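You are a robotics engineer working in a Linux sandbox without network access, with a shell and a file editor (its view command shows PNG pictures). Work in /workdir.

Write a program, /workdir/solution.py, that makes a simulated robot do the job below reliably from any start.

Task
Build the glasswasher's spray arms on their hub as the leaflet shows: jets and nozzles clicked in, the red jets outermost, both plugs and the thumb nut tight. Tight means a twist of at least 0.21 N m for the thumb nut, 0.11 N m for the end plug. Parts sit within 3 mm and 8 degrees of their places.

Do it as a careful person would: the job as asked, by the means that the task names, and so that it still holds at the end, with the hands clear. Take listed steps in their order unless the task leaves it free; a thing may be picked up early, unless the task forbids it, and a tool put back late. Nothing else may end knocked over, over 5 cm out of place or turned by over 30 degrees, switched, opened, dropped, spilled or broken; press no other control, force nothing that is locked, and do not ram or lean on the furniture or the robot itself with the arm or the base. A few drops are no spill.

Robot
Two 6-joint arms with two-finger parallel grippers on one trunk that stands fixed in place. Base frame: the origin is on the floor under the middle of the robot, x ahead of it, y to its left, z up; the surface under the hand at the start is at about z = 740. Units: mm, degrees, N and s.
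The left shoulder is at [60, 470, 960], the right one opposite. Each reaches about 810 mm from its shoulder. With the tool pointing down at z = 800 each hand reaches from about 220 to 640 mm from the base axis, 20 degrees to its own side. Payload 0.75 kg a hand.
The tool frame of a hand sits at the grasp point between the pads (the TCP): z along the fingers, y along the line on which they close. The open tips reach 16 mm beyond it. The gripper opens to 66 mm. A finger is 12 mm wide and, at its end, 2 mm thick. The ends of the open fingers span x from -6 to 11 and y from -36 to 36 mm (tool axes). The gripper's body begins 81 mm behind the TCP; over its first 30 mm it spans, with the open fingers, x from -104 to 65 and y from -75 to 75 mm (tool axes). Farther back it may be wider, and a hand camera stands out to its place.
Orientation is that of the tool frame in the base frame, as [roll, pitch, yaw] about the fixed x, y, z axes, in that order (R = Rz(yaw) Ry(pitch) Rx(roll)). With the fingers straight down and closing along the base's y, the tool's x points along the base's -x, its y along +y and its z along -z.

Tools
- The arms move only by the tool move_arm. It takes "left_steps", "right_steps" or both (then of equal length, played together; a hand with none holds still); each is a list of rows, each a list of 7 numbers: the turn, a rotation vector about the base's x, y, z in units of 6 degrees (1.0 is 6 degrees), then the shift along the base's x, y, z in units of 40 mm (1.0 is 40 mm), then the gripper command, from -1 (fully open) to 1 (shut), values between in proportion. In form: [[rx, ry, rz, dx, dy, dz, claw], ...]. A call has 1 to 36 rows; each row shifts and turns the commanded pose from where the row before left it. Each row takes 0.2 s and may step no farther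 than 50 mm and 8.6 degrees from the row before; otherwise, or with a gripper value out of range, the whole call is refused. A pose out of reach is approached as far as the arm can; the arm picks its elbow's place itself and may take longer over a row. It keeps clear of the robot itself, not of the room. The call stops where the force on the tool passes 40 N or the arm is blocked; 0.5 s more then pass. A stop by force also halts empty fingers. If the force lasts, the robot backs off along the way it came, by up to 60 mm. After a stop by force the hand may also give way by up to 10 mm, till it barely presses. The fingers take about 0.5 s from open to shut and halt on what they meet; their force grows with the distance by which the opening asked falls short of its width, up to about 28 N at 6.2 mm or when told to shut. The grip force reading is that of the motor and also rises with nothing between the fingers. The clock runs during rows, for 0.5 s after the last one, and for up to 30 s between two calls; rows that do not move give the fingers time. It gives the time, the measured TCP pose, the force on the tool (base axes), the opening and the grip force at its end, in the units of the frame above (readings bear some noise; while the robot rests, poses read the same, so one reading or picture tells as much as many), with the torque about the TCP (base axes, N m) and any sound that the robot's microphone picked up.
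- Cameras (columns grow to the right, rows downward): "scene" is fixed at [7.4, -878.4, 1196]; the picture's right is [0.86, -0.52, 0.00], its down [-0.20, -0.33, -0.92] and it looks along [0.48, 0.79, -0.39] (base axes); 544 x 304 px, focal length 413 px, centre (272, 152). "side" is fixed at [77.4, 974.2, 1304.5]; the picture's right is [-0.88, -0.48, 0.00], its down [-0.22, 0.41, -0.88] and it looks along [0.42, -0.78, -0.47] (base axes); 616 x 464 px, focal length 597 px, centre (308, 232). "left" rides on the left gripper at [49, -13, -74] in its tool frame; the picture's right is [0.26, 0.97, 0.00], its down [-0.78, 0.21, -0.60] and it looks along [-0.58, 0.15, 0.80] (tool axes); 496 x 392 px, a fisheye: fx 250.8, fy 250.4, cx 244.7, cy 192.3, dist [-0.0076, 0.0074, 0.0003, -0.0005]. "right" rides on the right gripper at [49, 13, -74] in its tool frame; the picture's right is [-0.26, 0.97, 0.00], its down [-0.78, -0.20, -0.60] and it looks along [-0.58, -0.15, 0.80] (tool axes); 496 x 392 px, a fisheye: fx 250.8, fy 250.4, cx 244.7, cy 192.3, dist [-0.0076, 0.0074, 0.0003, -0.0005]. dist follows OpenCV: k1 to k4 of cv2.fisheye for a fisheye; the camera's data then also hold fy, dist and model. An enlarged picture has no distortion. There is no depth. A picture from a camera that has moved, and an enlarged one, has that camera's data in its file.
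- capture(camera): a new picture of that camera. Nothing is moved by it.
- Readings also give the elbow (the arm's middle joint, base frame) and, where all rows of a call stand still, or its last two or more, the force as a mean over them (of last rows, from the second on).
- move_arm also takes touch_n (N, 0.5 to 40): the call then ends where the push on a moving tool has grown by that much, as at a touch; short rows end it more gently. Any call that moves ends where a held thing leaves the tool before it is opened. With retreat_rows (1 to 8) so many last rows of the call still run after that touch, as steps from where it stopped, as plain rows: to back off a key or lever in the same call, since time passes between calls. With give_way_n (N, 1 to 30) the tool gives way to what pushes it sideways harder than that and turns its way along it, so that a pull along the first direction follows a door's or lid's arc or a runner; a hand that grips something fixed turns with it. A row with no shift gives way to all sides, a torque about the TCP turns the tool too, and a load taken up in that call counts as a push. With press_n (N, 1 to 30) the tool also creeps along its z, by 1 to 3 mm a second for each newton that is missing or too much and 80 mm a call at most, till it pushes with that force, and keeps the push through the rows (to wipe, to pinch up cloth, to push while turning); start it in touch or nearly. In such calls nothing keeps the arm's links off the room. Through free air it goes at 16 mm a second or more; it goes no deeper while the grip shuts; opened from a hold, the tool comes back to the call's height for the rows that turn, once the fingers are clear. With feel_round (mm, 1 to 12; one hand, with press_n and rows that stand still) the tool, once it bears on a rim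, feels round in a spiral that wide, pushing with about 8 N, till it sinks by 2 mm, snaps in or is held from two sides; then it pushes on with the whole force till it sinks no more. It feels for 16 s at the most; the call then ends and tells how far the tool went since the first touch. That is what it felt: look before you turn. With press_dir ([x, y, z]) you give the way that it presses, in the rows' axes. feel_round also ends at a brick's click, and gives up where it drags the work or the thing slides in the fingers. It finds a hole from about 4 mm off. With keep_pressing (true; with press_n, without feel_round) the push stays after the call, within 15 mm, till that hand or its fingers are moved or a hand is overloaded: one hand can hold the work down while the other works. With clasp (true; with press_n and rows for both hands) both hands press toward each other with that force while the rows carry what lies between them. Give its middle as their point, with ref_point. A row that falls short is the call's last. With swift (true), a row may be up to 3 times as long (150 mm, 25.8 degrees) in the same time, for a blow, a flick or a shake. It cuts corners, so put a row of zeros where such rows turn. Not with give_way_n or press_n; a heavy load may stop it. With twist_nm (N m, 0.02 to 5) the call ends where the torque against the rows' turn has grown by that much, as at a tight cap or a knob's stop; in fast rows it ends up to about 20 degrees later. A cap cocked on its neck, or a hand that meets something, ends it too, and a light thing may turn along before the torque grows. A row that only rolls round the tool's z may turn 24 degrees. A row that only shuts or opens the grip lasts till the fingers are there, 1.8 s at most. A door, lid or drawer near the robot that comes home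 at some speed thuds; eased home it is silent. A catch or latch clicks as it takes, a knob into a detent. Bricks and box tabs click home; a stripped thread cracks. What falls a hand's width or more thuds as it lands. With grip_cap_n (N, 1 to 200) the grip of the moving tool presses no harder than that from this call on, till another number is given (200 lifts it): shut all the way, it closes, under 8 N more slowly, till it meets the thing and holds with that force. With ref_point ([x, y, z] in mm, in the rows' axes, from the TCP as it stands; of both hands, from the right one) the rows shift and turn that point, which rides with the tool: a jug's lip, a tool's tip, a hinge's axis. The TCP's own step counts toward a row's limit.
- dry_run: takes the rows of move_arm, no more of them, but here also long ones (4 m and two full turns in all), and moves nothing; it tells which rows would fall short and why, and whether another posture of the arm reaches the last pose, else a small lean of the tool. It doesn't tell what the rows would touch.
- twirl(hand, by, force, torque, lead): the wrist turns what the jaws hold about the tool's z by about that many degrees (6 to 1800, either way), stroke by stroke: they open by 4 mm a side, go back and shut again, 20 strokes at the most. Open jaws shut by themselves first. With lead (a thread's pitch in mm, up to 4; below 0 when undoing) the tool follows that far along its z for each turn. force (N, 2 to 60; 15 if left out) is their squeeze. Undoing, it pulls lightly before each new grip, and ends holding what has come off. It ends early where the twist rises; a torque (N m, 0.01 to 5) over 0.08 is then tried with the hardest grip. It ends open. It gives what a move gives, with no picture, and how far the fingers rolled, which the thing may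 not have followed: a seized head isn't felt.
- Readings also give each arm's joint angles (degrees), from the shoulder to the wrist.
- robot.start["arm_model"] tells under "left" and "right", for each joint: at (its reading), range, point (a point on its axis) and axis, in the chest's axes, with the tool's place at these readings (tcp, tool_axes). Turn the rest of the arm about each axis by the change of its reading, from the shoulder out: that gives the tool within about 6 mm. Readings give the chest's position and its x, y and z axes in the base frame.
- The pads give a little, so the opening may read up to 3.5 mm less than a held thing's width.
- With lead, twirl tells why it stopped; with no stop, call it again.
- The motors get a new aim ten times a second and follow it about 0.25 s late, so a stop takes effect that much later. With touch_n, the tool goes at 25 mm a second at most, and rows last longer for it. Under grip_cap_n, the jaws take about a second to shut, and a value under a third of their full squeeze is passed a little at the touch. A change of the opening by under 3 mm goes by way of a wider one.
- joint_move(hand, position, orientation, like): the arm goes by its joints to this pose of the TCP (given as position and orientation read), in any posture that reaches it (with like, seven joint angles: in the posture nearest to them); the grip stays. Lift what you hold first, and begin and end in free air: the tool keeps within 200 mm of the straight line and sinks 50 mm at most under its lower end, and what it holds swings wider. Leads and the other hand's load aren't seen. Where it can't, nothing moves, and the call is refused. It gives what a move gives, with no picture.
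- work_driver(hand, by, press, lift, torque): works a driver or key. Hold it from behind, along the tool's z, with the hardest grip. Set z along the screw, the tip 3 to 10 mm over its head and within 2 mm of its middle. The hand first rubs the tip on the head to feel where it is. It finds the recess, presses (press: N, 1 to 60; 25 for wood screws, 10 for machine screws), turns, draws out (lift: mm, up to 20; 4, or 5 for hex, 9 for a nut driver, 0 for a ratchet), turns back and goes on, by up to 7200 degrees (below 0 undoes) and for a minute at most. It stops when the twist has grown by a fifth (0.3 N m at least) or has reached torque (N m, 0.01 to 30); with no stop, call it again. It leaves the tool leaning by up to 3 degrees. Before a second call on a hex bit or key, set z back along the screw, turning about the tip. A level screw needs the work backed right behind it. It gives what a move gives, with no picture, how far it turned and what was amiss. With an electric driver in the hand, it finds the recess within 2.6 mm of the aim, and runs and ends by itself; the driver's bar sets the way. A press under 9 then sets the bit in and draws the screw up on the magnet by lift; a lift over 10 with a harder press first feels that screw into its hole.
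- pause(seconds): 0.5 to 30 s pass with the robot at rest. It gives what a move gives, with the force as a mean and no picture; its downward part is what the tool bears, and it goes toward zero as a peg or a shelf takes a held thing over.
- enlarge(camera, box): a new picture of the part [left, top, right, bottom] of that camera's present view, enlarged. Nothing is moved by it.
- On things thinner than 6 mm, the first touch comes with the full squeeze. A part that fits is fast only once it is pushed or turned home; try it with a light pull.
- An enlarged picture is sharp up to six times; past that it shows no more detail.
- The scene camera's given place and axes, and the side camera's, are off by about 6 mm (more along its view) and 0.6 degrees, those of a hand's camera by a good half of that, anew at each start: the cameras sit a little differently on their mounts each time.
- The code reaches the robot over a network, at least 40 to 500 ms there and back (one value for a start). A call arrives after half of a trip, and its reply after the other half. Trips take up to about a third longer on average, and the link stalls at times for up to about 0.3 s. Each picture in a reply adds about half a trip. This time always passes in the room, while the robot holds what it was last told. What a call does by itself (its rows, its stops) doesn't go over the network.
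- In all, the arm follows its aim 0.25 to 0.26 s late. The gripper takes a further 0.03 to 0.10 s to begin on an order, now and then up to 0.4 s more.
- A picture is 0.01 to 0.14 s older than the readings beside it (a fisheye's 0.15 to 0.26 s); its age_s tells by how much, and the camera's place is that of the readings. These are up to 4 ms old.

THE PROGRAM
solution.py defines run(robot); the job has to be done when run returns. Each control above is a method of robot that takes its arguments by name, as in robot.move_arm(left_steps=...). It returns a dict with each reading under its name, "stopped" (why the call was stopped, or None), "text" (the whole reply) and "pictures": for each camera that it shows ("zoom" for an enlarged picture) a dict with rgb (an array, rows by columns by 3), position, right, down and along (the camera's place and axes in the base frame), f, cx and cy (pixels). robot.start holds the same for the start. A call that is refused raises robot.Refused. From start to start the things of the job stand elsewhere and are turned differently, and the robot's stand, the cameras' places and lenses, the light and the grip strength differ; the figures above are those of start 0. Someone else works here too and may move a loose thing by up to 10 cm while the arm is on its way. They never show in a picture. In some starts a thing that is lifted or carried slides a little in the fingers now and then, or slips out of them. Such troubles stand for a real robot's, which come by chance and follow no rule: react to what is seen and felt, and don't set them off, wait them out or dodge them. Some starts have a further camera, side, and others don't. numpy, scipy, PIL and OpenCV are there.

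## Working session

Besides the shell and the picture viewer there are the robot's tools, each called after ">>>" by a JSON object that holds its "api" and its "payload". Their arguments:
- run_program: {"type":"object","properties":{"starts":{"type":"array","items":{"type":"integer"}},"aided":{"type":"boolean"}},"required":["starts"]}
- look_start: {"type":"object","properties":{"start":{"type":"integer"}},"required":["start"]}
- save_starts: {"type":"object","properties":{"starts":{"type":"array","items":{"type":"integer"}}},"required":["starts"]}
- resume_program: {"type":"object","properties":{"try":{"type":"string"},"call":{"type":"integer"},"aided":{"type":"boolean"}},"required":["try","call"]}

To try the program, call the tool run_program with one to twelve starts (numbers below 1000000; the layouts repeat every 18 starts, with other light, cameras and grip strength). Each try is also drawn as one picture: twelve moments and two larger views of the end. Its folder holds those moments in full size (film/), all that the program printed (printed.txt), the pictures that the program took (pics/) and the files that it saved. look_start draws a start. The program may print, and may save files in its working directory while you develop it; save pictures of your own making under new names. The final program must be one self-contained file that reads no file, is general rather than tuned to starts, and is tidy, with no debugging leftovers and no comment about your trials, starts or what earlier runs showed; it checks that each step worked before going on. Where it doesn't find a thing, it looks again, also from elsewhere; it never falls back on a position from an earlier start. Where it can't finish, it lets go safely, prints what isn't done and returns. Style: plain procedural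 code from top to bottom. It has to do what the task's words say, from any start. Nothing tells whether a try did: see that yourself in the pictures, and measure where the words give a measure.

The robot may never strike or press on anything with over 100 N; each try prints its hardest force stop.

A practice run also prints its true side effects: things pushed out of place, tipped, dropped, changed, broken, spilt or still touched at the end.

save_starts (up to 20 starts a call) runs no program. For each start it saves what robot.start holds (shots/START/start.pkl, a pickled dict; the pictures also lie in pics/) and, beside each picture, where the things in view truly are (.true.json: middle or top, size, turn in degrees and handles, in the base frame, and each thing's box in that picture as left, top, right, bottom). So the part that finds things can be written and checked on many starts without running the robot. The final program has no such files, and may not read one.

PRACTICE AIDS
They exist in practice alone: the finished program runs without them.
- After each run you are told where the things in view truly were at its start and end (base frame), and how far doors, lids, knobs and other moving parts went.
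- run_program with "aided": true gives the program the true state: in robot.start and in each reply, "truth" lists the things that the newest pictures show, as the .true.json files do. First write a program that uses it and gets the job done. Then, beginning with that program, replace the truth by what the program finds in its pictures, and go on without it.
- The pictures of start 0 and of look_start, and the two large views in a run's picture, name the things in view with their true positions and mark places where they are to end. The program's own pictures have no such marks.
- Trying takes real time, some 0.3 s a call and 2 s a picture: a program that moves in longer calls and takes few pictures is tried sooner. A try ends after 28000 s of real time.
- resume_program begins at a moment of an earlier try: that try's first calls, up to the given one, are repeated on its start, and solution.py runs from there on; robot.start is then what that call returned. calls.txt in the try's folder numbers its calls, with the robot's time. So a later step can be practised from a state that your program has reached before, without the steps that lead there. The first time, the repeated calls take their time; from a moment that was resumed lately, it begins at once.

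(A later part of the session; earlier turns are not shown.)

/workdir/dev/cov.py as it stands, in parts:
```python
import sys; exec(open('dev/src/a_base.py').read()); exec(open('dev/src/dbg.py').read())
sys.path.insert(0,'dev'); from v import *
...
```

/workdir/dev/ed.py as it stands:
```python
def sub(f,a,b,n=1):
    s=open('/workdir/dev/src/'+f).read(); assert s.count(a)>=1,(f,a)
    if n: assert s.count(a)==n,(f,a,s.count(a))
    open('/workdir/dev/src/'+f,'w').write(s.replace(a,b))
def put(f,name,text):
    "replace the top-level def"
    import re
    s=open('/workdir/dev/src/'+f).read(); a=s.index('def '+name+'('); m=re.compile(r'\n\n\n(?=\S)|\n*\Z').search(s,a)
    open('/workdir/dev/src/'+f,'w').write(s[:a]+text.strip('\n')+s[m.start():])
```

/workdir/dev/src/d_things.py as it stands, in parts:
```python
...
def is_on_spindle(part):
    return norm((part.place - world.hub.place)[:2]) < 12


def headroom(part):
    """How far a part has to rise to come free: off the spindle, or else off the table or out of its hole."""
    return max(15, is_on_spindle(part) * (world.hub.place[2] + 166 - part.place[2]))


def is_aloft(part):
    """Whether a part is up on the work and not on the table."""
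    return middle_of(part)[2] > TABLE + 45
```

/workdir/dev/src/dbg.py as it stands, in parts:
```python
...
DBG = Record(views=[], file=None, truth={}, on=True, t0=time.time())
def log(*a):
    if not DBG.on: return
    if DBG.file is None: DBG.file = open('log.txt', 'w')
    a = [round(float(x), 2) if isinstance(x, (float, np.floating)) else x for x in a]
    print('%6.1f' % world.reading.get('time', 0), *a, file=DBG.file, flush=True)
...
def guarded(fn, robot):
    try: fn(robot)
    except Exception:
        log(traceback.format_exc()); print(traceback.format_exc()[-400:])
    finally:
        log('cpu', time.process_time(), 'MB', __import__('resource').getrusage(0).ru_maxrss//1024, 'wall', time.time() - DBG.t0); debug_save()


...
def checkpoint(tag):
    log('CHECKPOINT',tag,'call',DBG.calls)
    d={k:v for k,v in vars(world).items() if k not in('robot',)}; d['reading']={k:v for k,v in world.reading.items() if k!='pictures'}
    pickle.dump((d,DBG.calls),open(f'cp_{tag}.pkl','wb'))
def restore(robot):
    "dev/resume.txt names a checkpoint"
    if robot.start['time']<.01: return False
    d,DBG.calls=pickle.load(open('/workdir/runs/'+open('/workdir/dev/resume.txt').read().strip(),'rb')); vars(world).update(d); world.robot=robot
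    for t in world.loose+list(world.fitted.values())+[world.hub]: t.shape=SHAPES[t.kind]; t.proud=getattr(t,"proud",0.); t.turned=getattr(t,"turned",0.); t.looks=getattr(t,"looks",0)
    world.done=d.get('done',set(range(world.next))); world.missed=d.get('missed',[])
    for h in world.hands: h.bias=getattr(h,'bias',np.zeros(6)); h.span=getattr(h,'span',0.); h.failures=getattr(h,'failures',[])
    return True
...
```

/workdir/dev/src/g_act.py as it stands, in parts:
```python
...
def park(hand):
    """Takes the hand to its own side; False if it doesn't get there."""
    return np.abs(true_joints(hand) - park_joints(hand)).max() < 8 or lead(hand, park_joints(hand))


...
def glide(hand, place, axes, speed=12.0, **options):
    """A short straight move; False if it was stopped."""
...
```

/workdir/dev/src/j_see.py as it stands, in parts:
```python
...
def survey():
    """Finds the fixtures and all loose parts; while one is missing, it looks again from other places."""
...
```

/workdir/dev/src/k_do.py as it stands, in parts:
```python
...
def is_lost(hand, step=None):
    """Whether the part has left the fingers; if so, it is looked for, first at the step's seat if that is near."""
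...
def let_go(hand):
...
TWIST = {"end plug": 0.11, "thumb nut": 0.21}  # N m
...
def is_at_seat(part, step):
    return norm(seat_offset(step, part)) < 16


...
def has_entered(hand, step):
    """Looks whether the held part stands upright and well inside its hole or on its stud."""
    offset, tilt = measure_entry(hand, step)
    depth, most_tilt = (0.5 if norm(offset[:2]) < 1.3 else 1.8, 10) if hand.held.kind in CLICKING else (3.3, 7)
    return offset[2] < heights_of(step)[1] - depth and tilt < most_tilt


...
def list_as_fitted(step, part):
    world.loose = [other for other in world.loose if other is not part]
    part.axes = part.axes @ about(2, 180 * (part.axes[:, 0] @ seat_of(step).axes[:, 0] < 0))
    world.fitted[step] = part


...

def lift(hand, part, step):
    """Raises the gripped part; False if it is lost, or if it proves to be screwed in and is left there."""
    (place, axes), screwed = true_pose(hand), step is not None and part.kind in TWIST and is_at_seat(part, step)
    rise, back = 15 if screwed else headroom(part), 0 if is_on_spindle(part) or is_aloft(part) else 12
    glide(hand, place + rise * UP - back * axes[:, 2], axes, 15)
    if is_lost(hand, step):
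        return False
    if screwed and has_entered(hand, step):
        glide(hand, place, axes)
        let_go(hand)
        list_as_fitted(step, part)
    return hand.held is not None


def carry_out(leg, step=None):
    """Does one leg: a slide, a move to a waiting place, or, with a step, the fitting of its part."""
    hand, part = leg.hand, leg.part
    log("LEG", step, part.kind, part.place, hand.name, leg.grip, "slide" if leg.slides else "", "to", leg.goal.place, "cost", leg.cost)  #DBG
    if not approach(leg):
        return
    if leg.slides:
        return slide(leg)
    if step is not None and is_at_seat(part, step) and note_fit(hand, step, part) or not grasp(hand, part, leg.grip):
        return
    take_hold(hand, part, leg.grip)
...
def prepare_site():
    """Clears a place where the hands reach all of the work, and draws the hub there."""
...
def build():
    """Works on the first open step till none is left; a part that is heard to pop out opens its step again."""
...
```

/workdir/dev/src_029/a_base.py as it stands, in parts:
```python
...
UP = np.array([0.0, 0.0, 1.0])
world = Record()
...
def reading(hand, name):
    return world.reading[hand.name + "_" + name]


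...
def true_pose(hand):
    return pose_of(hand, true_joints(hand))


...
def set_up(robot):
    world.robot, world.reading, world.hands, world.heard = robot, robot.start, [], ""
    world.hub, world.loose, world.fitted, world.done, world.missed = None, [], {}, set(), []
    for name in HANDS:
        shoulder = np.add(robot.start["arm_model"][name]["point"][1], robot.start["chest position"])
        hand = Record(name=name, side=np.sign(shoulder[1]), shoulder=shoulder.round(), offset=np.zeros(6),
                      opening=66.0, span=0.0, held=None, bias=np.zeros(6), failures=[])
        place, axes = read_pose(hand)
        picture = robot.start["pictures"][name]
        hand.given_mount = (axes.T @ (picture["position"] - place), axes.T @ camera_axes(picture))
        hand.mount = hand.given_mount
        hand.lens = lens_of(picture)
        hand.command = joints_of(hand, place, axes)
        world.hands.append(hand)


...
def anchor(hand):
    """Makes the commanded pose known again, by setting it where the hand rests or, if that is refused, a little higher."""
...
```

```bash
cd /workdir; cat > /tmp/e6.py <<'EOF'
exec(open('/workdir/dev/ed.py').read())
put('k_do.py','lift','''
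def lift(hand, part, step):
    """Raises the gripped part; False if it is lost, or if it proves to be screwed in or stuck and is left there."""
    (place, axes), screwed = true_pose(hand), step is not None and part.kind in TWIST and is_at_seat(part, step)
    rise, back = 15 if screwed else headroom(part), 0 if is_on_spindle(part) or is_aloft(part) else 12
    target = place + rise * UP - back * axes[:, 2]
    glide(hand, target, axes, 15)
    if is_lost(hand, step):
        return False
    stuck = part.shape.small and true_pose(hand)[0][2] < target[2] - 6 and reading(hand, "force")[2] < -6.5
    screwed = screwed and (stuck or has_entered(hand, step))
    if screwed or stuck:
        log("STUCK PART" if stuck else "SCREWED", part.kind)  #DBG
        glide(hand, place, axes)
        let_go(hand)
    if screwed:
        list_as_fitted(step, part)
    elif stuck:
        hand.failures.append((place, axes))
        world.snags.append(part.kind)
        if world.snags.count(part.kind) > 3:
            raise RuntimeError(f"the {part.kind} is stuck fast where it lies")
    return hand.held is not None
''')
sub('a_base.py',"world.hub, world.loose, world.fitted, world.done, world.missed = None, [], {}, set(), []","world.hub, world.loose, world.fitted, world.done, world.missed, world.snags = None, [], {}, set(), [], []")
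sub('dbg.py',"world.missed=d.get('missed',[])","world.missed=d.get('missed',[]); world.snags=d.get('snags',[])")
EOF
python3 /tmp/e6.py; cat > dev/y1.py <<'EOF'

def main(robot):
    if not restore(robot):
        set_up(robot); world.next=-1
        for hand in world.hands: anchor(hand)
        survey()
        checkpoint('survey')
    if world.next<0: prepare_site(); world.next=0; checkpoint('site')
    build()
    for hand in world.hands: park(hand)
    print('ALL DONE'); log('ALL DONE')
def run(robot): guarded(main,robot)
EOF
dev/mk.sh y1; rm -rf dev/src_033; cp -r dev/src dev/src_033
```

```text
2401 solution.py
```

>>> {"api": "resume_program", "payload": {"try": "029_start27", "call": 174}}

```text
start 27: the program ran to its end; ended at 420 s after 46 calls; force stops 0; side effects: none; picture: runs/032_start27/film.png
truly, at the start (base frame, mm): spray arm hub middle [579.0, 80.0, 816.0], turned -2.0 degrees; scrap screen middle [554.0, -293.0, 757.0], turned -53.0 degrees; bearing ring middle [645.0, 509.0, 755.0], turned 25.0 degrees; wash arm middle [476.0, 335.0, 759.0], turned -5.0 degrees; spacer sleeve middle [613.0, 224.0, 753.0], turned -47.0 degrees; rinse arm middle [412.0, 208.0, 748.0], turned -82.0 degrees; thrust washer middle [514.0, 482.0, 752.0], turned 123.0 degrees; thumb nut middle [509.0, -101.0, 750.0], turned -180.0 degrees; wash jet middle [318.0, -30.0, 751.0], turned -129.0 degrees; wash jet middle [549.0, -463.0, 751.0], turned -3.0 degrees; wash jet middle [681.0, -245.0, 751.0], turned 69.0 degrees; wash jet middle [486.0, -446.0, 751.0], turned 82.0 degrees; drive jet middle [429.0, -423.0, 751.0], turned 21.0 degrees; drive jet middle [603.0, -95.0, 751.0], turned 30.0 degrees; end plug middle [436.0, 58.0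, 756.0], turned 48.0 degrees; end plug middle [329.0, -122.0, 756.0], turned 7.0 degrees
truly, at the end (base frame, mm): spray arm hub middle [393.0, 148.0, 816.0], turned -5.0 degrees; scrap screen middle [393.0, 148.0, 766.0], turned 32.0 degrees; bearing ring middle [638.0, 513.0, 755.0], turned 25.0 degrees; wash arm middle [469.0, 337.0, 759.0], turned -5.0 degrees; spacer sleeve middle [613.0, 224.0, 753.0], turned -47.0 degrees; rinse arm middle [475.0, 426.0, 756.0], turned -90.0 degrees; thrust washer middle [507.0, 485.0, 752.0], turned 123.0 degrees; thumb nut middle [509.0, -101.0, 750.0], turned -180.0 degrees; wash jet middle [318.0, -30.0, 751.0], turned -129.0 degrees; wash jet middle [549.0, -463.0, 751.0], turned -3.0 degrees; wash jet middle [681.0, -245.0, 751.0], turned 69.0 degrees; wash jet middle [486.0, -446.0, 751.0], turned 82.0 degrees; drive jet middle [429.0, -423.0, 751.0], turned 21.0 degrees; drive jet middle [603.0, -95.0, 751.0], turned 30.0 degrees; end plug middle [367.0, -35.0, 756.0], turned 37.0 degrees; end plug middle [329.0, -122.0, 756.0], turned 7.0 degrees
ing
    carry_out(leg, step if leg.goal is seat else None)
    ~~~~~~~~~^^^^^^^^^^^^^^^^^^^^^^^^^^^^^^^^^^^^^^^^^
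  File "solution.py", line 2135, in carry_out
    if not lift(hand, part, step):
           ~~~~^^^^^^^^^^^^^^^^^^
  File "solution.py", line 2120, in lift
    raise RuntimeError(f"the {part.kind} is stuck fast where it lies")
RuntimeError: the bearing ring is stuck fast where it lies
```

```bash
cd /workdir; cut -c1-180 runs/032_start27/log.txt | head -70
```

```text
 348.5 LEG 1 bearing ring [641.1 515.2 746.8] left [22.5  3.5  0.   0. ]  to [392.9 153.1 793.3] cost 0.87
 358.9   inspect bearing ring v 0 [641.6 516.6 745.3] d [ 0.5  1.4 -1.5] tilt 0.16 sup 0.69 0.8
 360.7       glide [-1.  -1.1  0.7] F [-5.1 -1.1  1.4] 
 361.9       glide [-1.   0.8  0.5] F [-5.8  0.3  1. ] 
 362.7       glide [ 1.4 -0.6  1.3] F [-3.4  0.2  1.1] 
 364.2   grip 38.9 24.0
 365.6       glide [ -5.8  -0.4 -11.7] F [ 8.7  1.1 -8.3] 
 365.6 STUCK PART bearing ring
 366.9       glide [-3.4 -0.6  0.7] F [-9.2 -0.8  5.2] 
 371.4       glide [-1.3  0.5 -1.6] F [ 4.3  0.7 -2.6] 
 371.4 LEG 1 bearing ring [638.7 515.3 746.1] left [22.5  3.5 36.   0. ]  to [392.9 153.1 793.3] cost 1.02
 374.4   inspect bearing ring v 1 [638.1 516.5 745.4] d [-0.6  1.3 -0.7] tilt 1.68 sup 0.75 0.8
 376.2       glide [-1.6 -2.   1.1] F [-5.2  0.1  1.3] 
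 377.0       glide [-0.8 -1.   0.7] F [-5.6 -0.2  0.4] 
 378.2       glide [-1.4 -0.7 -0.7] F [-6.3 -1.2  2.3] 
 379.1       glide [-0.9  0.1 -0.5] F [-4.7  0.4  1.3] 
 380.5   grip 38.4 23.8
 381.9       glide [ -4.3   1.4 -11.6] F [ 8.6 -0.7 -8.2] 
 381.9 STUCK PART bearing ring
 383.2       glide [-1.1 -2.   0.7] F [-9.3  0.1  3.8] 
 387.9       glide [0.3 0.9 0.5] F [ 6.9  0.4 -1.8] 
 387.9 LEG 1 bearing ring [636.7 514.7 746.2] left [ 22.5   3.5 324.    0. ]  to [392.9 153.1 793.3] cost 1.0
 391.9   inspect bearing ring v 2 [636.9 515.6 745.3] d [ 0.2  0.9 -0.9] tilt 0.32 sup 0.7 0.8
 393.7       glide [-2.  -0.4 -0. ] F [0.1 0.4 2.5] 
 394.5       glide [-1.7 -1.1  0.2] F [-5.1 -1.8  1.4] 
 395.4       glide [ 0.1 -1.1  0.9] F [-4.8 -1.7  1.9] 
 396.6       glide [-0.5  1.2 -0.3] F [-5.1 -0.4  1.8] 
 398.1   grip 39.1 24.5
 399.5       glide [ -4.9   0.3 -11.7] F [ 8.2  1.5 -8.5] 
 399.5 STUCK PART bearing ring
 400.8       glide [-2.6  1.6  0.6] F [-10.2  -1.3   4.7] 
 405.3       glide [ 0.1 -0.9 -1. ] F [ 5.4  0.1 -1.7] 
 405.3 LEG 1 bearing ring [634.7 517.8 746. ] left [ 22.5   3.5 288.    0. ]  to [392.9 153.1 793.3] cost 1.86
 408.3   inspect bearing ring v 3 [636.7 517.1 744.9] d [ 1.9 -0.7 -1. ] tilt 0.82 sup 0.73 0.8
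 410.2       glide [-1.2 -0.1  1.1] F [-7.  -1.1  0.8] 
 411.4       glide [-1.3 -0.1  0.1] F [-7.4 -0.2  0.9] 
 412.8   grip 38.6 24.0
 414.3       glide [-3.2 -1.6 -9.7] F [ 4.5  0.4 -8.1] 
 414.3 STUCK PART bearing ring
 415.5       glide [-1.6  2.7  1.1] F [-5.  -0.4  2.5] 
 420.1       glide [-1.6 -2.5 -1.8] F [ 1.2 -0.2 -2.5] 
 420.1 Traceback (most recent call last):
  File "solution.py", line 2339, in guarded
    try: fn(robot)
         ~~^^^^^^^
  File "solution.py", line 2398, in main
    build()
    ~~~~~^^
  File "solution.py", line 2308, in build
    if work_on(step):
       ~~~~~~~^^^^^^
  File "solution.py", line 2295, in work_on
    bring(step)
    ~~~~~^^^^^^
  File "solution.py", line 2279, in bring
    carry_out(leg, step if leg.goal is seat else None)
    ~~~~~~~~~^^^^^^^^^^^^^^^^^^^^^^^^^^^^^^^^^^^^^^^^^
  File "solution.py", line 2135, in carry_out
    if not lift(hand, part, step):
           ~~~~^^^^^^^^^^^^^^^^^^
  File "solution.py", line 2120, in lift
    raise RuntimeError(f"the {part.kind} is stuck fast where it lies")
RuntimeError: the bearing ring is stuck fast where it lies

 420.1 cpu 2.2 MB 140 wall 139.8
```

>>> {"api": "run_program", "payload": {"starts": [38,39,41,42,43,44,46,47,48,49,50,51]}}

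```text
start 38: the program ran to its end; ended at 1557 s after 951 calls; force stops 0; side effects: none; picture: runs/033_start38/film.png
truly, at the start (base frame, mm): spray arm hub middle [557.0, -203.0, 816.0], turned 8.0 degrees; scrap screen middle [555.0, -520.0, 757.0], turned -90.0 degrees; bearing ring middle [465.0, 21.0, 746.0], turned -133.0 degrees; wash arm middle [490.0, 115.0, 759.0], turned 0.0 degrees; spacer sleeve middle [574.0, 253.0, 761.0], turned 111.0 degrees; rinse arm middle [490.0, 190.0, 756.0], turned -90.0 degrees; thrust washer middle [392.0, 352.0, 744.0], turned 5.0 degrees; thumb nut middle [358.0, -336.0, 750.0], turned 18.0 degrees; wash jet middle [663.0, -351.0, 751.0], turned -156.0 degrees; wash jet middle [316.0, -114.0, 751.0], turned -143.0 degrees; wash jet middle [288.0, -400.0, 751.0], turned 2.0 degrees; wash jet middle [362.0, -667.0, 751.0], turned -152.0 degrees; drive jet middle [643.0, -401.0, 751.0], turned -15.0 degrees; drive jet middle [549.0, -334.0, 751.0], turned 127.0 degrees; end plug middle [316.0, -648.0, 756.0], turned 168.0 degrees; end plug middle [495.0, -404.0, 760.0], turned -77.0 degrees
truly, at the end (base frame, mm): spray arm hub middle [400.0, -229.0, 816.0], turned 10.0 degrees; scrap screen middle [400.0, -230.0, 766.0], turned 64.0 degrees; bearing ring middle [399.0, -230.0, 801.0], turned -108.0 degrees; wash arm middle [399.0, -229.0, 818.0], turned 8.0 degrees; spacer sleeve middle [400.0, -230.0, 842.0], turned 62.0 degrees; rinse arm middle [399.0, -230.0, 863.0], turned 10.0 degrees; thrust washer middle [400.0, -230.0, 875.0], turned -47.0 degrees; thumb nut middle [400.0, -229.0, 889.0], turned 2.0 degrees; wash jet middle [320.0, -240.0, 831.0], turned -124.0 degrees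; wash jet middle [352.0, -236.0, 831.0], turned -154.0 degrees; wash jet middle [479.0, -219.0, 831.0], turned 58.0 degrees; wash jet middle [447.0, -223.0, 831.0], turned -87.0 degrees; drive jet middle [510.0, -215.0, 831.0], turned 18.0 degrees; drive jet middle [288.0, -244.0, 831.0], turned 159.0 degrees; end plug middle [560.0, -208.0, 835.0], turned -111.0 degrees; end plug middle [239.0, -251.0, 835.0], turned -22.0 degrees
ALL DONE

start 39: the program ran to its end; ended at 1654 s after 814 calls; force stops 0; side effects: none; picture: runs/033_start39/film.png
truly, at the start (base frame, mm): spray arm hub middle [457.0, 28.0, 816.0], turned -83.0 degrees; scrap screen middle [555.0, -320.0, 757.0], turned -90.0 degrees; bearing ring middle [526.0, 448.0, 754.0], turned 5.0 degrees; wash arm middle [490.0, 315.0, 759.0], turned 0.0 degrees; spacer sleeve middle [565.0, 181.0, 753.0], turned -173.0 degrees; rinse arm middle [479.0, 596.0, 748.0], turned 90.0 degrees; thrust washer middle [634.0, 374.0, 752.0], turned -97.0 degrees; thumb nut middle [635.0, 63.0, 750.0], turned -61.0 degrees; wash jet middle [532.0, -417.0, 749.0], turned 133.0 degrees; wash jet middle [671.0, -273.0, 751.0], turned 140.0 degrees; wash jet middle [523.0, -129.0, 751.0], turned -150.0 degrees; wash jet middle [281.0, -341.0, 751.0], turned 102.0 degrees; drive jet middle [438.0, -439.0, 751.0], turned 24.0 degrees; drive jet middle [421.0, -132.0, 751.0], turned 73.0 degrees; end plug middle [294.0, -101.0, 756.0], turned 71.0 degrees; end plug middle [312.0, -186.0, 760.0], turned -100.0 degrees
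truly, at the end (base frame, mm): spray arm hub middle [422.0, 64.0, 816.0], turned -80.0 degrees; scrap screen middle [422.0, 64.0, 766.0], turned 4.0 degrees; bearing ring middle [422.0, 65.0, 801.0], turned -44.0 degrees; wash arm middle [422.0, 65.0, 818.0], turned -79.0 degrees; spacer sleeve middle [422.0, 64.0, 842.0], turned 178.0 degrees; rinse arm middle [422.0, 65.0, 863.0], turned 101.0 degrees; thrust washer middle [422.0, 65.0, 875.0], turned -80.0 degrees; thumb nut middle [422.0, 64.0, 889.0], turned -86.0 degrees; wash jet middle [407.0, 143.0, 831.0], turned -48.0 degrees; wash jet middle [413.0, 112.0, 831.0], turned -179.0 degrees; wash jet middle [431.0, 17.0, 831.0], turned 178.0 degrees; wash jet middle [437.0, -14.0, 831.0], turned 27.0 degrees; drive jet middle [401.0, 175.0, 831.0], turned 107.0 degrees; drive jet middle [443.0, -45.0, 831.0], turned 86.0 degrees; end plug middle [453.0, -94.0, 835.0], turned 69.0 degrees; end plug middle [391.0, 224.0, 835.0], turned -108.0 degrees
ALL DONE

start 41: the program ran to its end; ended at 1219 s after 752 calls; force stops 1, the hardest at 40 N; side effects: sa nut is still touched; picture: runs/033_start41/film.png
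truly, at the start (base frame, mm): spray arm hub middle [435.0, 169.0, 816.0], turned 91.0 degrees; scrap screen middle [555.0, -220.0, 757.0], turned -90.0 degrees; bearing ring middle [620.0, 569.0, 754.0], turned 165.0 degrees; wash arm middle [651.0, 160.0, 751.0], turned -95.0 degrees; spacer sleeve middle [356.0, 326.0, 753.0], turned -36.0 degrees; rinse arm middle [488.0, 507.0, 756.0], turned -90.0 degrees; thrust washer middle [660.0, 495.0, 752.0], turned 118.0 degrees; thumb nut middle [574.0, 45.0, 750.0], turned 148.0 degrees; wash jet middle [583.0, 108.0, 751.0], turned -20.0 degrees; wash jet middle [516.0, -130.0, 755.0], turned 156.0 degrees; wash jet middle [483.0, -355.0, 751.0], turned 109.0 degrees; wash jet middle [304.0, -331.0, 751.0], turned 82.0 degrees; drive jet middle [312.0, 61.0, 751.0], turned 167.0 degrees; drive jet middle [314.0, -212.0, 755.0], turned -41.0 degrees; end plug middle [347.0, -2.0, 756.0], turned 113.0 degrees; end plug middle [286.0, -105.0, 756.0], turned 34.0 degrees
truly, at the end (base frame, mm): spray arm hub middle [441.0, 103.0, 816.0], turned 93.0 degrees; scrap screen middle [440.0, 103.0, 766.0], turned -20.0 degrees; bearing ring middle [441.0, 103.0, 801.0], turned 123.0 degrees; wash arm middle [441.0, 104.0, 818.0], turned -83.0 degrees; spacer sleeve middle [441.0, 103.0, 842.0], turned -63.0 degrees; rinse arm middle [441.0, 103.0, 863.0], turned -85.0 degrees; thrust washer middle [441.0, 104.0, 875.0], turned 79.0 degrees; thumb nut middle [555.0, 270.0, 770.0], turned -29.0 degrees; wash jet middle [446.0, 56.0, 831.0], turned -10.0 degrees; wash jet middle [450.0, 24.0, 831.0], turned -179.0 degrees; wash jet middle [435.0, 151.0, 831.0], turned -173.0 degrees; wash jet middle [431.0, 183.0,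 831.0], turned 135.0 degrees; drive jet middle [453.0, -8.0, 831.0], turned 168.0 degrees; drive jet middle [428.0, 215.0, 831.0], turned 54.0 degrees; end plug middle [459.0, -57.0, 835.0], turned 120.0 degrees; end plug middle [422.0, 265.0, 835.0], turned 97.0 degrees
 None)
    ~~~~~~~~~^^^^^^^^^^^^^^^^^^^^^^^^^^^^^^^^^^^^^^^^^
  File "solution.py", line 2138, in carry_out
    fit_on(hand, step)
    ~~~~~~^^^^^^^^^^^^
  File "solution.py", line 2097, in fit_on
    set_aside(hand)
    ~~~~~~~~~^^^^^^
  File "solution.py", line 1873, in set_aside
    raise RuntimeError(f"no place was found for the {part.kind}")
RuntimeError: no place was found for the thumb nut

start 42: the program ran to its end; ended at 1987 s after 1134 calls; force stops 0; side effects: none; picture: runs/033_start42/film.png
truly, at the start (base frame, mm): spray arm hub middle [565.0, 150.0, 816.0], turned -23.0 degrees; scrap screen middle [605.0, -270.0, 757.0], turned -90.0 degrees; bearing ring middle [544.0, 511.0, 754.0], turned 7.0 degrees; wash arm middle [540.0, 365.0, 759.0], turned 0.0 degrees; spacer sleeve middle [583.0, 602.0, 753.0], turned -107.0 degrees; rinse arm middle [540.0, 440.0, 756.0], turned -90.0 degrees; thrust washer middle [432.0, 496.0, 752.0], turned -47.0 degrees; thumb nut middle [670.0, -79.0, 750.0], turned 98.0 degrees; wash jet middle [515.0, 6.0, 751.0], turned -133.0 degrees; wash jet middle [365.0, -241.0, 753.0], turned 75.0 degrees; wash jet middle [412.0, -60.0, 751.0], turned 59.0 degrees; wash jet middle [451.0, -72.0, 751.0], turned 75.0 degrees; drive jet middle [338.0, -285.0, 751.0], turned -31.0 degrees; drive jet middle [341.0, 14.0, 751.0], turned 146.0 degrees; end plug middle [383.0, -410.0, 756.0], turned 83.0 degrees; end plug middle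 [741.0, -213.0, 756.0], turned -145.0 degrees
truly, at the end (base frame, mm): spray arm hub middle [433.0, 188.0, 816.0], turned -18.0 degrees; scrap screen middle [433.0, 189.0, 766.0], turned 1.0 degrees; bearing ring middle [433.0, 188.0, 801.0], turned -33.0 degrees; wash arm middle [433.0, 188.0, 818.0], turned -20.0 degrees; spacer sleeve middle [433.0, 188.0, 842.0], turned -156.0 degrees; rinse arm middle [433.0, 188.0, 863.0], turned 161.0 degrees; thrust washer middle [433.0, 188.0, 875.0], turned -83.0 degrees; thumb nut middle [433.0, 188.0, 889.0], turned 120.0 degrees; wash jet middle [478.0, 172.0, 831.0], turned -105.0 degrees; wash jet middle [358.0, 215.0, 831.0], turned -167.0 degrees; wash jet middle [508.0, 162.0, 831.0], turned 65.0 degrees; wash jet middle [388.0, 204.0, 831.0], turned 124.0 degrees; drive jet middle [327.0, 226.0, 831.0], turned 102.0 degrees; drive jet middle [538.0, 151.0, 831.0], turned 169.0 degrees; end plug middle [586.0, 134.0, 835.0], turned -160.0 degrees; end plug middle [280.0, 243.0, 835.0], turned -98.0 degrees
ALL DONE

start 43: the program ran to its end; ended at 1539 s after 837 calls; force stops 0; side effects: none; picture: runs/033_start43/film.png
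truly, at the start (base frame, mm): spray arm hub middle [564.0, 45.0, 816.0], turned -73.0 degrees; scrap screen middle [543.0, -309.0, 757.0], turned -8.0 degrees; bearing ring middle [561.0, 218.0, 746.0], turned -145.0 degrees; wash arm middle [472.0, 346.0, 759.0], turned -4.0 degrees; spacer sleeve middle [336.0, 170.0, 753.0], turned 46.0 degrees; rinse arm middle [477.0, 421.0, 756.0], turned -94.0 degrees; thrust washer middle [462.0, 202.0, 744.0], turned 135.0 degrees; thumb nut middle [316.0, -123.0, 750.0], turned -158.0 degrees; wash jet middle [673.0, -185.0, 751.0], turned -128.0 degrees; wash jet middle [591.0, -185.0, 755.0], turned 13.0 degrees; wash jet middle [469.0, -177.0, 756.0], turned 78.0 degrees; wash jet middle [346.0, 107.0, 751.0], turned -133.0 degrees; drive jet middle [421.0, -419.0, 751.0], turned 108.0 degrees; drive jet middle [540.0, -135.0, 751.0], turned 130.0 degrees; end plug middle [407.0, -131.0, 756.0], turned -91.0 degrees; end plug middle [355.0, -48.0, 756.0], turned -159.0 degrees
truly, at the end (base frame, mm): spray arm hub middle [393.0, 90.0, 816.0], turned -71.0 degrees; scrap screen middle [393.0, 90.0, 766.0], turned -7.0 degrees; bearing ring middle [394.0, 90.0, 801.0], turned -176.0 degrees; wash arm middle [394.0, 90.0, 818.0], turned -72.0 degrees; spacer sleeve middle [394.0, 90.0, 842.0], turned 46.0 degrees; rinse arm middle [393.0, 90.0, 863.0], turned -71.0 degrees; thrust washer middle [393.0, 91.0, 875.0], turned -133.0 degrees; thumb nut middle [393.0, 90.0, 889.0], turned -145.0 degrees; wash jet middle [369.0, 166.0, 831.0], turned -86.0 degrees; wash jet middle [379.0, 136.0, 831.0], turned -11.0 degrees; wash jet middle [418.0, 14.0, 831.0], turned 85.0 degrees; wash jet middle [408.0, 45.0, 831.0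], turned -129.0 degrees; drive jet middle [359.0, 197.0, 831.0], turned -149.0 degrees; drive jet middle [428.0, -16.0, 831.0], turned 150.0 degrees; end plug middle [344.0, 245.0, 835.0], turned -140.0 degrees; end plug middle [443.0, -64.0, 835.0], turned -159.0 degrees
ALL DONE

start 44: the program ran to its end; ended at 1848 s after 1059 calls; force stops 0; side effects: none; picture: runs/033_start44/film.png
truly, at the start (base frame, mm): spray arm hub middle [496.0, 166.0, 816.0], turned -96.0 degrees; scrap screen middle [555.0, -270.0, 757.0], turned -90.0 degrees; bearing ring middle [543.0, 598.0, 746.0], turned 150.0 degrees; wash arm middle [653.0, 121.0, 751.0], turned -95.0 degrees; spacer sleeve middle [456.0, 374.0, 761.0], turned -171.0 degrees; rinse arm middle [490.0, 440.0, 756.0], turned -90.0 degrees; thrust washer middle [439.0, 501.0, 752.0], turned -152.0 degrees; thumb nut middle [380.0, 105.0, 750.0], turned 103.0 degrees; wash jet middle [398.0, -302.0, 758.0], turned -28.0 degrees; wash jet middle [528.0, -138.0, 755.0], turned -131.0 degrees; wash jet middle [653.0, -344.0, 751.0], turned -163.0 degrees; wash jet middle [290.0, -144.0, 751.0], turned -109.0 degrees; drive jet middle [375.0, -382.0, 751.0], turned -141.0 degrees; drive jet middle [484.0, -163.0, 755.0], turned 117.0 degrees; end plug middle [702.0, -163.0, 756.0], turned 22.0 degrees; end plug middle [273.0, -188.0, 756.0], turned 67.0 degrees
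truly, at the end (base frame, mm): spray arm hub middle [349.0, 170.0, 816.0], turned -98.0 degrees; scrap screen middle [349.0, 170.0, 766.0], turned -85.0 degrees; bearing ring middle [349.0, 170.0, 801.0], turned 91.0 degrees; wash arm middle [349.0, 170.0, 818.0], turned -99.0 degrees; spacer sleeve middle [349.0, 170.0, 842.0], turned 157.0 degrees; rinse arm middle [349.0, 170.0, 863.0], turned -99.0 degrees; thrust washer middle [349.0, 171.0, 875.0], turned -165.0 degrees; thumb nut middle [349.0, 170.0, 889.0], turned 32.0 degrees; wash jet middle [362.0, 249.0, 831.0], turned -102.0 degrees; wash jet middle [336.0, 91.0, 831.0], turned -105.0 degrees; wash jet middle [341.0, 123.0, 831.0], turned -111.0 degrees; wash jet middle [357.0, 218.0, 831.0], turned -99.0 degrees; drive jet middle [367.0, 281.0, 831.0], turned -54.0 degrees; drive jet middle [331.0, 60.0, 831.0], turned 167.0 degrees; end plug middle [375.0, 330.0, 835.0], turned 164.0 degrees; end plug middle [323.0, 10.0, 835.0], turned 95.0 degrees
ALL DONE

start 46: the program ran to its end; ended at 1912 s after 1163 calls; force stops 0; side effects: none; picture: runs/033_start46/film.png
truly, at the start (base frame, mm): spray arm hub middle [572.0, 144.0, 816.0], turned -49.0 degrees; scrap screen middle [555.0, -220.0, 757.0], turned -90.0 degrees; bearing ring middle [503.0, 323.0, 746.0], turned 29.0 degrees; wash arm middle [512.0, 435.0, 759.0], turned -2.0 degrees; spacer sleeve middle [338.0, 277.0, 753.0], turned 98.0 degrees; rinse arm middle [514.0, 510.0, 756.0], turned -92.0 degrees; thrust washer middle [335.0, 204.0, 744.0], turned -64.0 degrees; thumb nut middle [361.0, 72.0, 750.0], turned -135.0 degrees; wash jet middle [303.0, 66.0, 751.0], turned -23.0 degrees; wash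 jet middle [667.0, -84.0, 751.0], turned 15.0 degrees; wash jet middle [514.0, -99.0, 755.0], turned 48.0 degrees; wash jet middle [434.0, -26.0, 751.0], turned -105.0 degrees; drive jet middle [404.0, -396.0, 751.0], turned 7.0 degrees; drive jet middle [372.0, -305.0, 751.0], turned -39.0 degrees; end plug middle [579.0, -331.0, 756.0], turned -101.0 degrees; end plug middle [332.0, -29.0, 756.0], turned -17.0 degrees
truly, at the end (base frame, mm): spray arm hub middle [414.0, 253.0, 816.0], turned -55.0 degrees; scrap screen middle [414.0, 253.0, 766.0], turned 75.0 degrees; bearing ring middle [414.0, 253.0, 801.0], turned 8.0 degrees; wash arm middle [414.0, 254.0, 818.0], turned -57.0 degrees; spacer sleeve middle [414.0, 254.0, 842.0], turned 84.0 degrees; rinse arm middle [414.0, 254.0, 863.0], turned -55.0 degrees; thrust washer middle [414.0, 253.0, 875.0], turned -47.0 degrees; thumb nut middle [414.0, 253.0, 889.0], turned 150.0 degrees; wash jet middle [388.0, 294.0, 831.0], turned 46.0 degrees; wash jet middle [371.0, 321.0, 831.0], turned 116.0 degrees; wash jet middle [457.0, 186.0, 831.0], turned 88.0 degrees; wash jet middle [440.0, 213.0, 831.0], turned -72.0 degrees; drive jet middle [474.0, 159.0, 831.0], turned 33.0 degrees; drive jet middle [354.0, 348.0, 831.0], turned -36.0 degrees; end plug middle [327.0, 390.0, 835.0], turned -3.0 degrees; end plug middle [501.0, 117.0, 835.0], turned 33.0 degrees
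ALL DONE

start 47: the program ran to its end; ended at 1615 s after 898 calls; force stops 0; side effects: none; picture: runs/033_start47/film.png
truly, at the start (base frame, mm): spray arm hub middle [568.0, 61.0, 816.0], turned -123.0 degrees; scrap screen middle [555.0, -270.0, 757.0], turned -90.0 degrees; bearing ring middle [633.0, 236.0, 746.0], turned 73.0 degrees; wash arm middle [355.0, 97.0, 751.0], turned 88.0 degrees; spacer sleeve middle [461.0, 273.0, 753.0], turned 118.0 degrees; rinse arm middle [486.0, 466.0, 756.0], turned 91.0 degrees; thrust washer middle [566.0, 219.0, 744.0], turned 86.0 degrees; thumb nut middle [597.0, -144.0, 754.0], turned 49.0 degrees; wash jet middle [281.0, -268.0, 751.0], turned -134.0 degrees; wash jet middle [483.0, -354.0, 751.0], turned -151.0 degrees; wash jet middle [436.0, -127.0, 756.0], turned -81.0 degrees; wash jet middle [718.0, -162.0, 751.0], turned -65.0 degrees; drive jet middle [411.0, -442.0, 751.0], turned -88.0 degrees; drive jet middle [307.0, -374.0, 751.0], turned -15.0 degrees; end plug middle [311.0, -226.0, 760.0], turned 159.0 degrees; end plug middle [292.0, -30.0, 756.0], turned -116.0 degrees
truly, at the end (base frame, mm): spray arm hub middle [403.0, 112.0, 816.0], turned -118.0 degrees; scrap screen middle [403.0, 111.0, 766.0], turned -7.0 degrees; bearing ring middle [403.0, 112.0, 801.0], turned 51.0 degrees; wash arm middle [403.0, 112.0, 818.0], turned 61.0 degrees; spacer sleeve middle [403.0, 112.0, 842.0], turned 126.0 degrees; rinse arm middle [403.0, 112.0, 863.0], turned 64.0 degrees; thrust washer middle [403.0, 112.0, 875.0], turned 74.0 degrees; thumb nut middle [403.0, 112.0, 889.0], turned 69.0 degrees; wash jet middle [426.0, 154.0, 831.0], turned 141.0 degrees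; wash jet middle [364.0, 42.0, 831.0], turned 44.0 degrees; wash jet middle [380.0, 70.0, 831.0], turned -80.0 degrees; wash jet middle [441.0, 182.0, 831.0], turned 1.0 degrees; drive jet middle [349.0, 14.0, 831.0], turned -25.0 degrees; drive jet middle [457.0, 210.0, 831.0], turned -23.0 degrees; end plug middle [481.0, 254.0, 835.0], turned -68.0 degrees; end plug middle [325.0, -30.0, 835.0], turned -104.0 degrees
ALL DONE

start 48: the program ran to its end; ended at 1773 s after 916 calls; force stops 0; side effects: none; picture: runs/033_start48/film.png
truly, at the start (base frame, mm): spray arm hub middle [495.0, 150.0, 816.0], turned -90.0 degrees; scrap screen middle [555.0, -220.0, 757.0], turned -90.0 degrees; bearing ring middle [671.0, 549.0, 754.0], turned -163.0 degrees; wash arm middle [498.0, 399.0, 759.0], turned -6.0 degrees; spacer sleeve middle [456.0, 292.0, 753.0], turned 136.0 degrees; rinse arm middle [505.0, 473.0, 756.0], turned -96.0 degrees; thrust washer middle [502.0, 682.0, 744.0], turned -59.0 degrees; thumb nut middle [660.0, -119.0, 750.0], turned -28.0 degrees; wash jet middle [313.0, -176.0, 755.0], turned -15.0 degrees; wash jet middle [540.0, -14.0, 751.0], turned 132.0 degrees; wash jet middle [287.0, 50.0, 751.0], turned 149.0 degrees; wash jet middle [393.0, 45.0, 751.0], turned 126.0 degrees; drive jet middle [348.0, 74.0, 751.0], turned -34.0 degrees; drive jet middle [333.0, 22.0, 751.0], turned -48.0 degrees; end plug middle [578.0, -344.0, 752.0], turned -8.0 degrees; end plug middle [440.0, -361.0, 756.0], turned -136.0 degrees
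truly, at the end (base frame, mm): spray arm hub middle [381.0, 160.0, 816.0], turned -95.0 degrees; scrap screen middle [381.0, 161.0, 766.0], turned -103.0 degrees; bearing ring middle [380.0, 161.0, 801.0], turned 124.0 degrees; wash arm middle [381.0, 160.0, 818.0], turned -96.0 degrees; spacer sleeve middle [381.0, 161.0, 842.0], turned 119.0 degrees; rinse arm middle [381.0, 161.0, 863.0], turned -93.0 degrees; thrust washer middle [380.0, 161.0, 875.0], turned -124.0 degrees; thumb nut middle [381.0, 160.0, 889.0], turned 37.0 degrees; wash jet middle [372.0, 81.0, 831.0], turned 48.0 degrees; wash jet middle [389.0, 240.0, 831.0], turned 112.0 degrees; wash jet middle [386.0, 208.0, 831.0], turned -161.0 degrees; wash jet middle [376.0, 113.0, 831.0], turned 102.0 degrees; drive jet middle [393.0, 272.0, 831.0], turned -65.0 degrees; drive jet middle [369.0, 49.0, 831.0], turned -64.0 degrees; end plug middle [398.0, 322.0, 835.0], turned -55.0 degrees; end plug middle [363.0, -1.0, 835.0], turned -107.0 degrees
ALL DONE

start 49: the program ran to its end; ended at 1908 s after 1004 calls; force stops 0; side effects: none; picture: runs/033_start49/film.png
truly, at the start (base frame, mm): spray arm hub middle [556.0, 146.0, 816.0], turned -126.0 degrees; scrap screen middle [605.0, -270.0, 757.0], turned -90.0 degrees; bearing ring middle [505.0, 631.0, 746.0], turned -14.0 degrees; wash arm middle [515.0, 358.0, 759.0], turned 0.0 degrees; spacer sleeve middle [483.0, 482.0, 761.0], turned 168.0 degrees; rinse arm middle [515.0, 433.0, 756.0], turned -90.0 degrees; thrust washer middle [580.0, 530.0, 752.0], turned -105.0 degrees; thumb nut middle [632.0, -28.0, 750.0], turned -12.0 degrees; wash jet middle [321.0, -307.0, 751.0], turned -45.0 degrees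; wash jet middle [658.0, -128.0, 755.0], turned 101.0 degrees; wash jet middle [412.0, 93.0, 751.0], turned 13.0 degrees; wash jet middle [400.0, -80.0, 751.0], turned -24.0 degrees; drive jet middle [458.0, -447.0, 751.0], turned 63.0 degrees; drive jet middle [371.0, 91.0, 751.0], turned -139.0 degrees; end plug middle [326.0, -255.0, 756.0], turned -136.0 degrees; end plug middle [345.0, -409.0, 756.0], turned -91.0 degrees
truly, at the end (base frame, mm): spray arm hub middle [454.0, 164.0, 816.0], turned -124.0 degrees; scrap screen middle [454.0, 165.0, 766.0], turned -37.0 degrees; bearing ring middle [454.0, 164.0, 801.0], turned -74.0 degrees; wash arm middle [454.0, 164.0, 818.0], turned -123.0 degrees; spacer sleeve middle [454.0, 164.0, 842.0], turned 150.0 degrees; rinse arm middle [454.0, 165.0, 863.0], turned -124.0 degrees; thrust washer middle [454.0, 165.0, 875.0], turned 119.0 degrees; thumb nut middle [454.0, 164.0, 889.0], turned 18.0 degrees; wash jet middle [410.0, 97.0, 831.0], turned -90.0 degrees; wash jet middle [498.0, 231.0, 831.0], turned 174.0 degrees; wash jet middle [428.0, 124.0, 831.0], turned -4.0 degrees; wash jet middle [480.0, 205.0, 831.0], turned -23.0 degrees; drive jet middle [515.0, 258.0, 831.0], turned 137.0 degrees; drive jet middle [393.0, 70.0, 831.0], turned -145.0 degrees; end plug middle [366.0, 29.0, 835.0], turned -77.0 degrees; end plug middle [542.0, 300.0, 835.0], turned -38.0 degrees
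ALL DONE

start 50: the program ran to its end; ended at 1716 s after 1030 calls; force stops 1, the hardest at 41 N; side effects: none; picture: runs/033_start50/film.png
truly, at the start (base frame, mm): spray arm hub middle [534.0, 27.0, 816.0], turned 4.0 degrees; scrap screen middle [555.0, -420.0, 757.0], turned -90.0 degrees; bearing ring middle [601.0, 450.0, 746.0], turned -108.0 degrees; wash arm middle [515.0, 189.0, 759.0], turned 0.0 degrees; spacer sleeve middle [663.0, 336.0, 761.0], turned 112.0 degrees; rinse arm middle [515.0, 264.0, 756.0], turned -90.0 degrees; thrust washer middle [315.0, 94.0, 744.0], turned -156.0 degrees; thumb nut middle [320.0, -581.0, 750.0], turned -144.0 degrees; wash jet middle [394.0, -13.0, 751.0], turned -83.0 degrees; wash jet middle [633.0, -134.0, 751.0], turned -116.0 degrees; wash jet middle [374.0, -275.0, 756.0], turned 9.0 degrees; wash jet middle [567.0, -177.0, 751.0], turned 50.0 degrees; drive jet middle [648.0, -222.0, 751.0], turned -136.0 degrees; drive jet middle [273.0, -418.0, 751.0], turned 52.0 degrees; end plug middle [366.0, -223.0, 756.0], turned 122.0 degrees; end plug middle [276.0, -362.0, 756.0], turned -47.0 degrees
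truly, at the end (base frame, mm): spray arm hub middle [392.0, -167.0, 816.0], turned 4.0 degrees; scrap screen middle [391.0, -167.0, 766.0], turned -57.0 degrees; bearing ring middle [392.0, -167.0, 801.0], turned -114.0 degrees; wash arm middle [392.0, -168.0, 818.0], turned -176.0 degrees; spacer sleeve middle [392.0, -167.0, 842.0], turned 106.0 degrees; rinse arm middle [392.0, -168.0, 863.0], turned -177.0 degrees; thrust washer middle [392.0, -168.0, 875.0], turned -58.0 degrees; thumb nut middle [392.0, -167.0, 889.0], turned -77.0 degrees; wash jet middle [440.0, -164.0, 831.0], turned -116.0 degrees; wash jet middle [472.0, -162.0, 831.0], turned -96.0 degrees; wash jet middle [344.0, -171.0, 831.0], turned -26.0 degrees; wash jet middle [312.0, -173.0, 831.0], turned 57.0 degrees; drive jet middle [504.0, -160.0, 831.0], turned -136.0 degrees; drive jet middle [280.0, -175.0, 831.0], turned 110.0 degrees; end plug middle [230.0, -178.0, 835.0], turned 160.0 degrees; end plug middle [554.0, -157.0, 835.0], turned -104.0 degrees
ALL DONE

start 51: the program ran to its end; ended at 1540 s after 1000 calls; force stops 0; side effects: none; picture: runs/033_start51/film.png
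truly, at the start (base frame, mm): spray arm hub middle [448.0, -51.0, 816.0], turned -162.0 degrees; scrap screen middle [547.0, -433.0, 757.0], turned 8.0 degrees; bearing ring middle [488.0, 86.0, 746.0], turned 178.0 degrees; wash arm middle [494.0, 265.0, 759.0], turned 6.0 degrees; spacer sleeve middle [407.0, 92.0, 753.0], turned 102.0 degrees; rinse arm middle [486.0, 339.0, 756.0], turned -84.0 degrees; thrust washer middle [344.0, 413.0, 752.0], turned 87.0 degrees; thumb nut middle [649.0, -74.0, 750.0], turned -16.0 degrees; wash jet middle [445.0, -277.0, 756.0], turned 158.0 degrees; wash jet middle [592.0, -220.0, 751.0], turned -107.0 degrees; wash jet middle [287.0, -372.0, 751.0], turned -1.0 degrees; wash jet middle [596.0, -142.0, 751.0], turned 15.0 degrees; drive jet middle [458.0, -227.0, 751.0], turned 65.0 degrees; drive jet middle [572.0, -549.0, 751.0], turned -121.0 degrees; end plug middle [386.0, -188.0, 756.0], turned 129.0 degrees; end plug middle [662.0, -354.0, 756.0], turned -34.0 degrees
truly, at the end (base frame, mm): spray arm hub middle [390.0, 83.0, 816.0], turned -162.0 degrees; scrap screen middle [389.0, 83.0, 766.0], turned 110.0 degrees; bearing ring middle [389.0, 83.0, 801.0], turned 138.0 degrees; wash arm middle [389.0, 83.0, 818.0], turned 19.0 degrees; spacer sleeve middle [389.0, 84.0, 842.0], turned 109.0 degrees; rinse arm middle [389.0, 83.0, 863.0], turned -163.0 degrees; thrust washer middle [389.0, 84.0, 875.0], turned 49.0 degrees; thumb nut middle [390.0, 83.0, 889.0], turned 15.0 degrees; wash jet middle [465.0, 110.0, 831.0], turned 84.0 degrees; wash jet middle [344.0, 67.0, 831.0], turned -69.0 degrees; wash jet middle [435.0, 99.0, 831.0], turned 114.0 degrees; wash jet middle [314.0, 57.0, 831.0], turned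 41.0 degrees; drive jet middle [495.0, 120.0, 831.0], turned 107.0 degrees; drive jet middle [284.0, 46.0, 831.0], turned -42.0 degrees; end plug middle [237.0, 29.0, 835.0], turned 179.0 degrees; end plug middle [542.0, 137.0, 835.0], turned 9.0 degrees
ALL DONE
```

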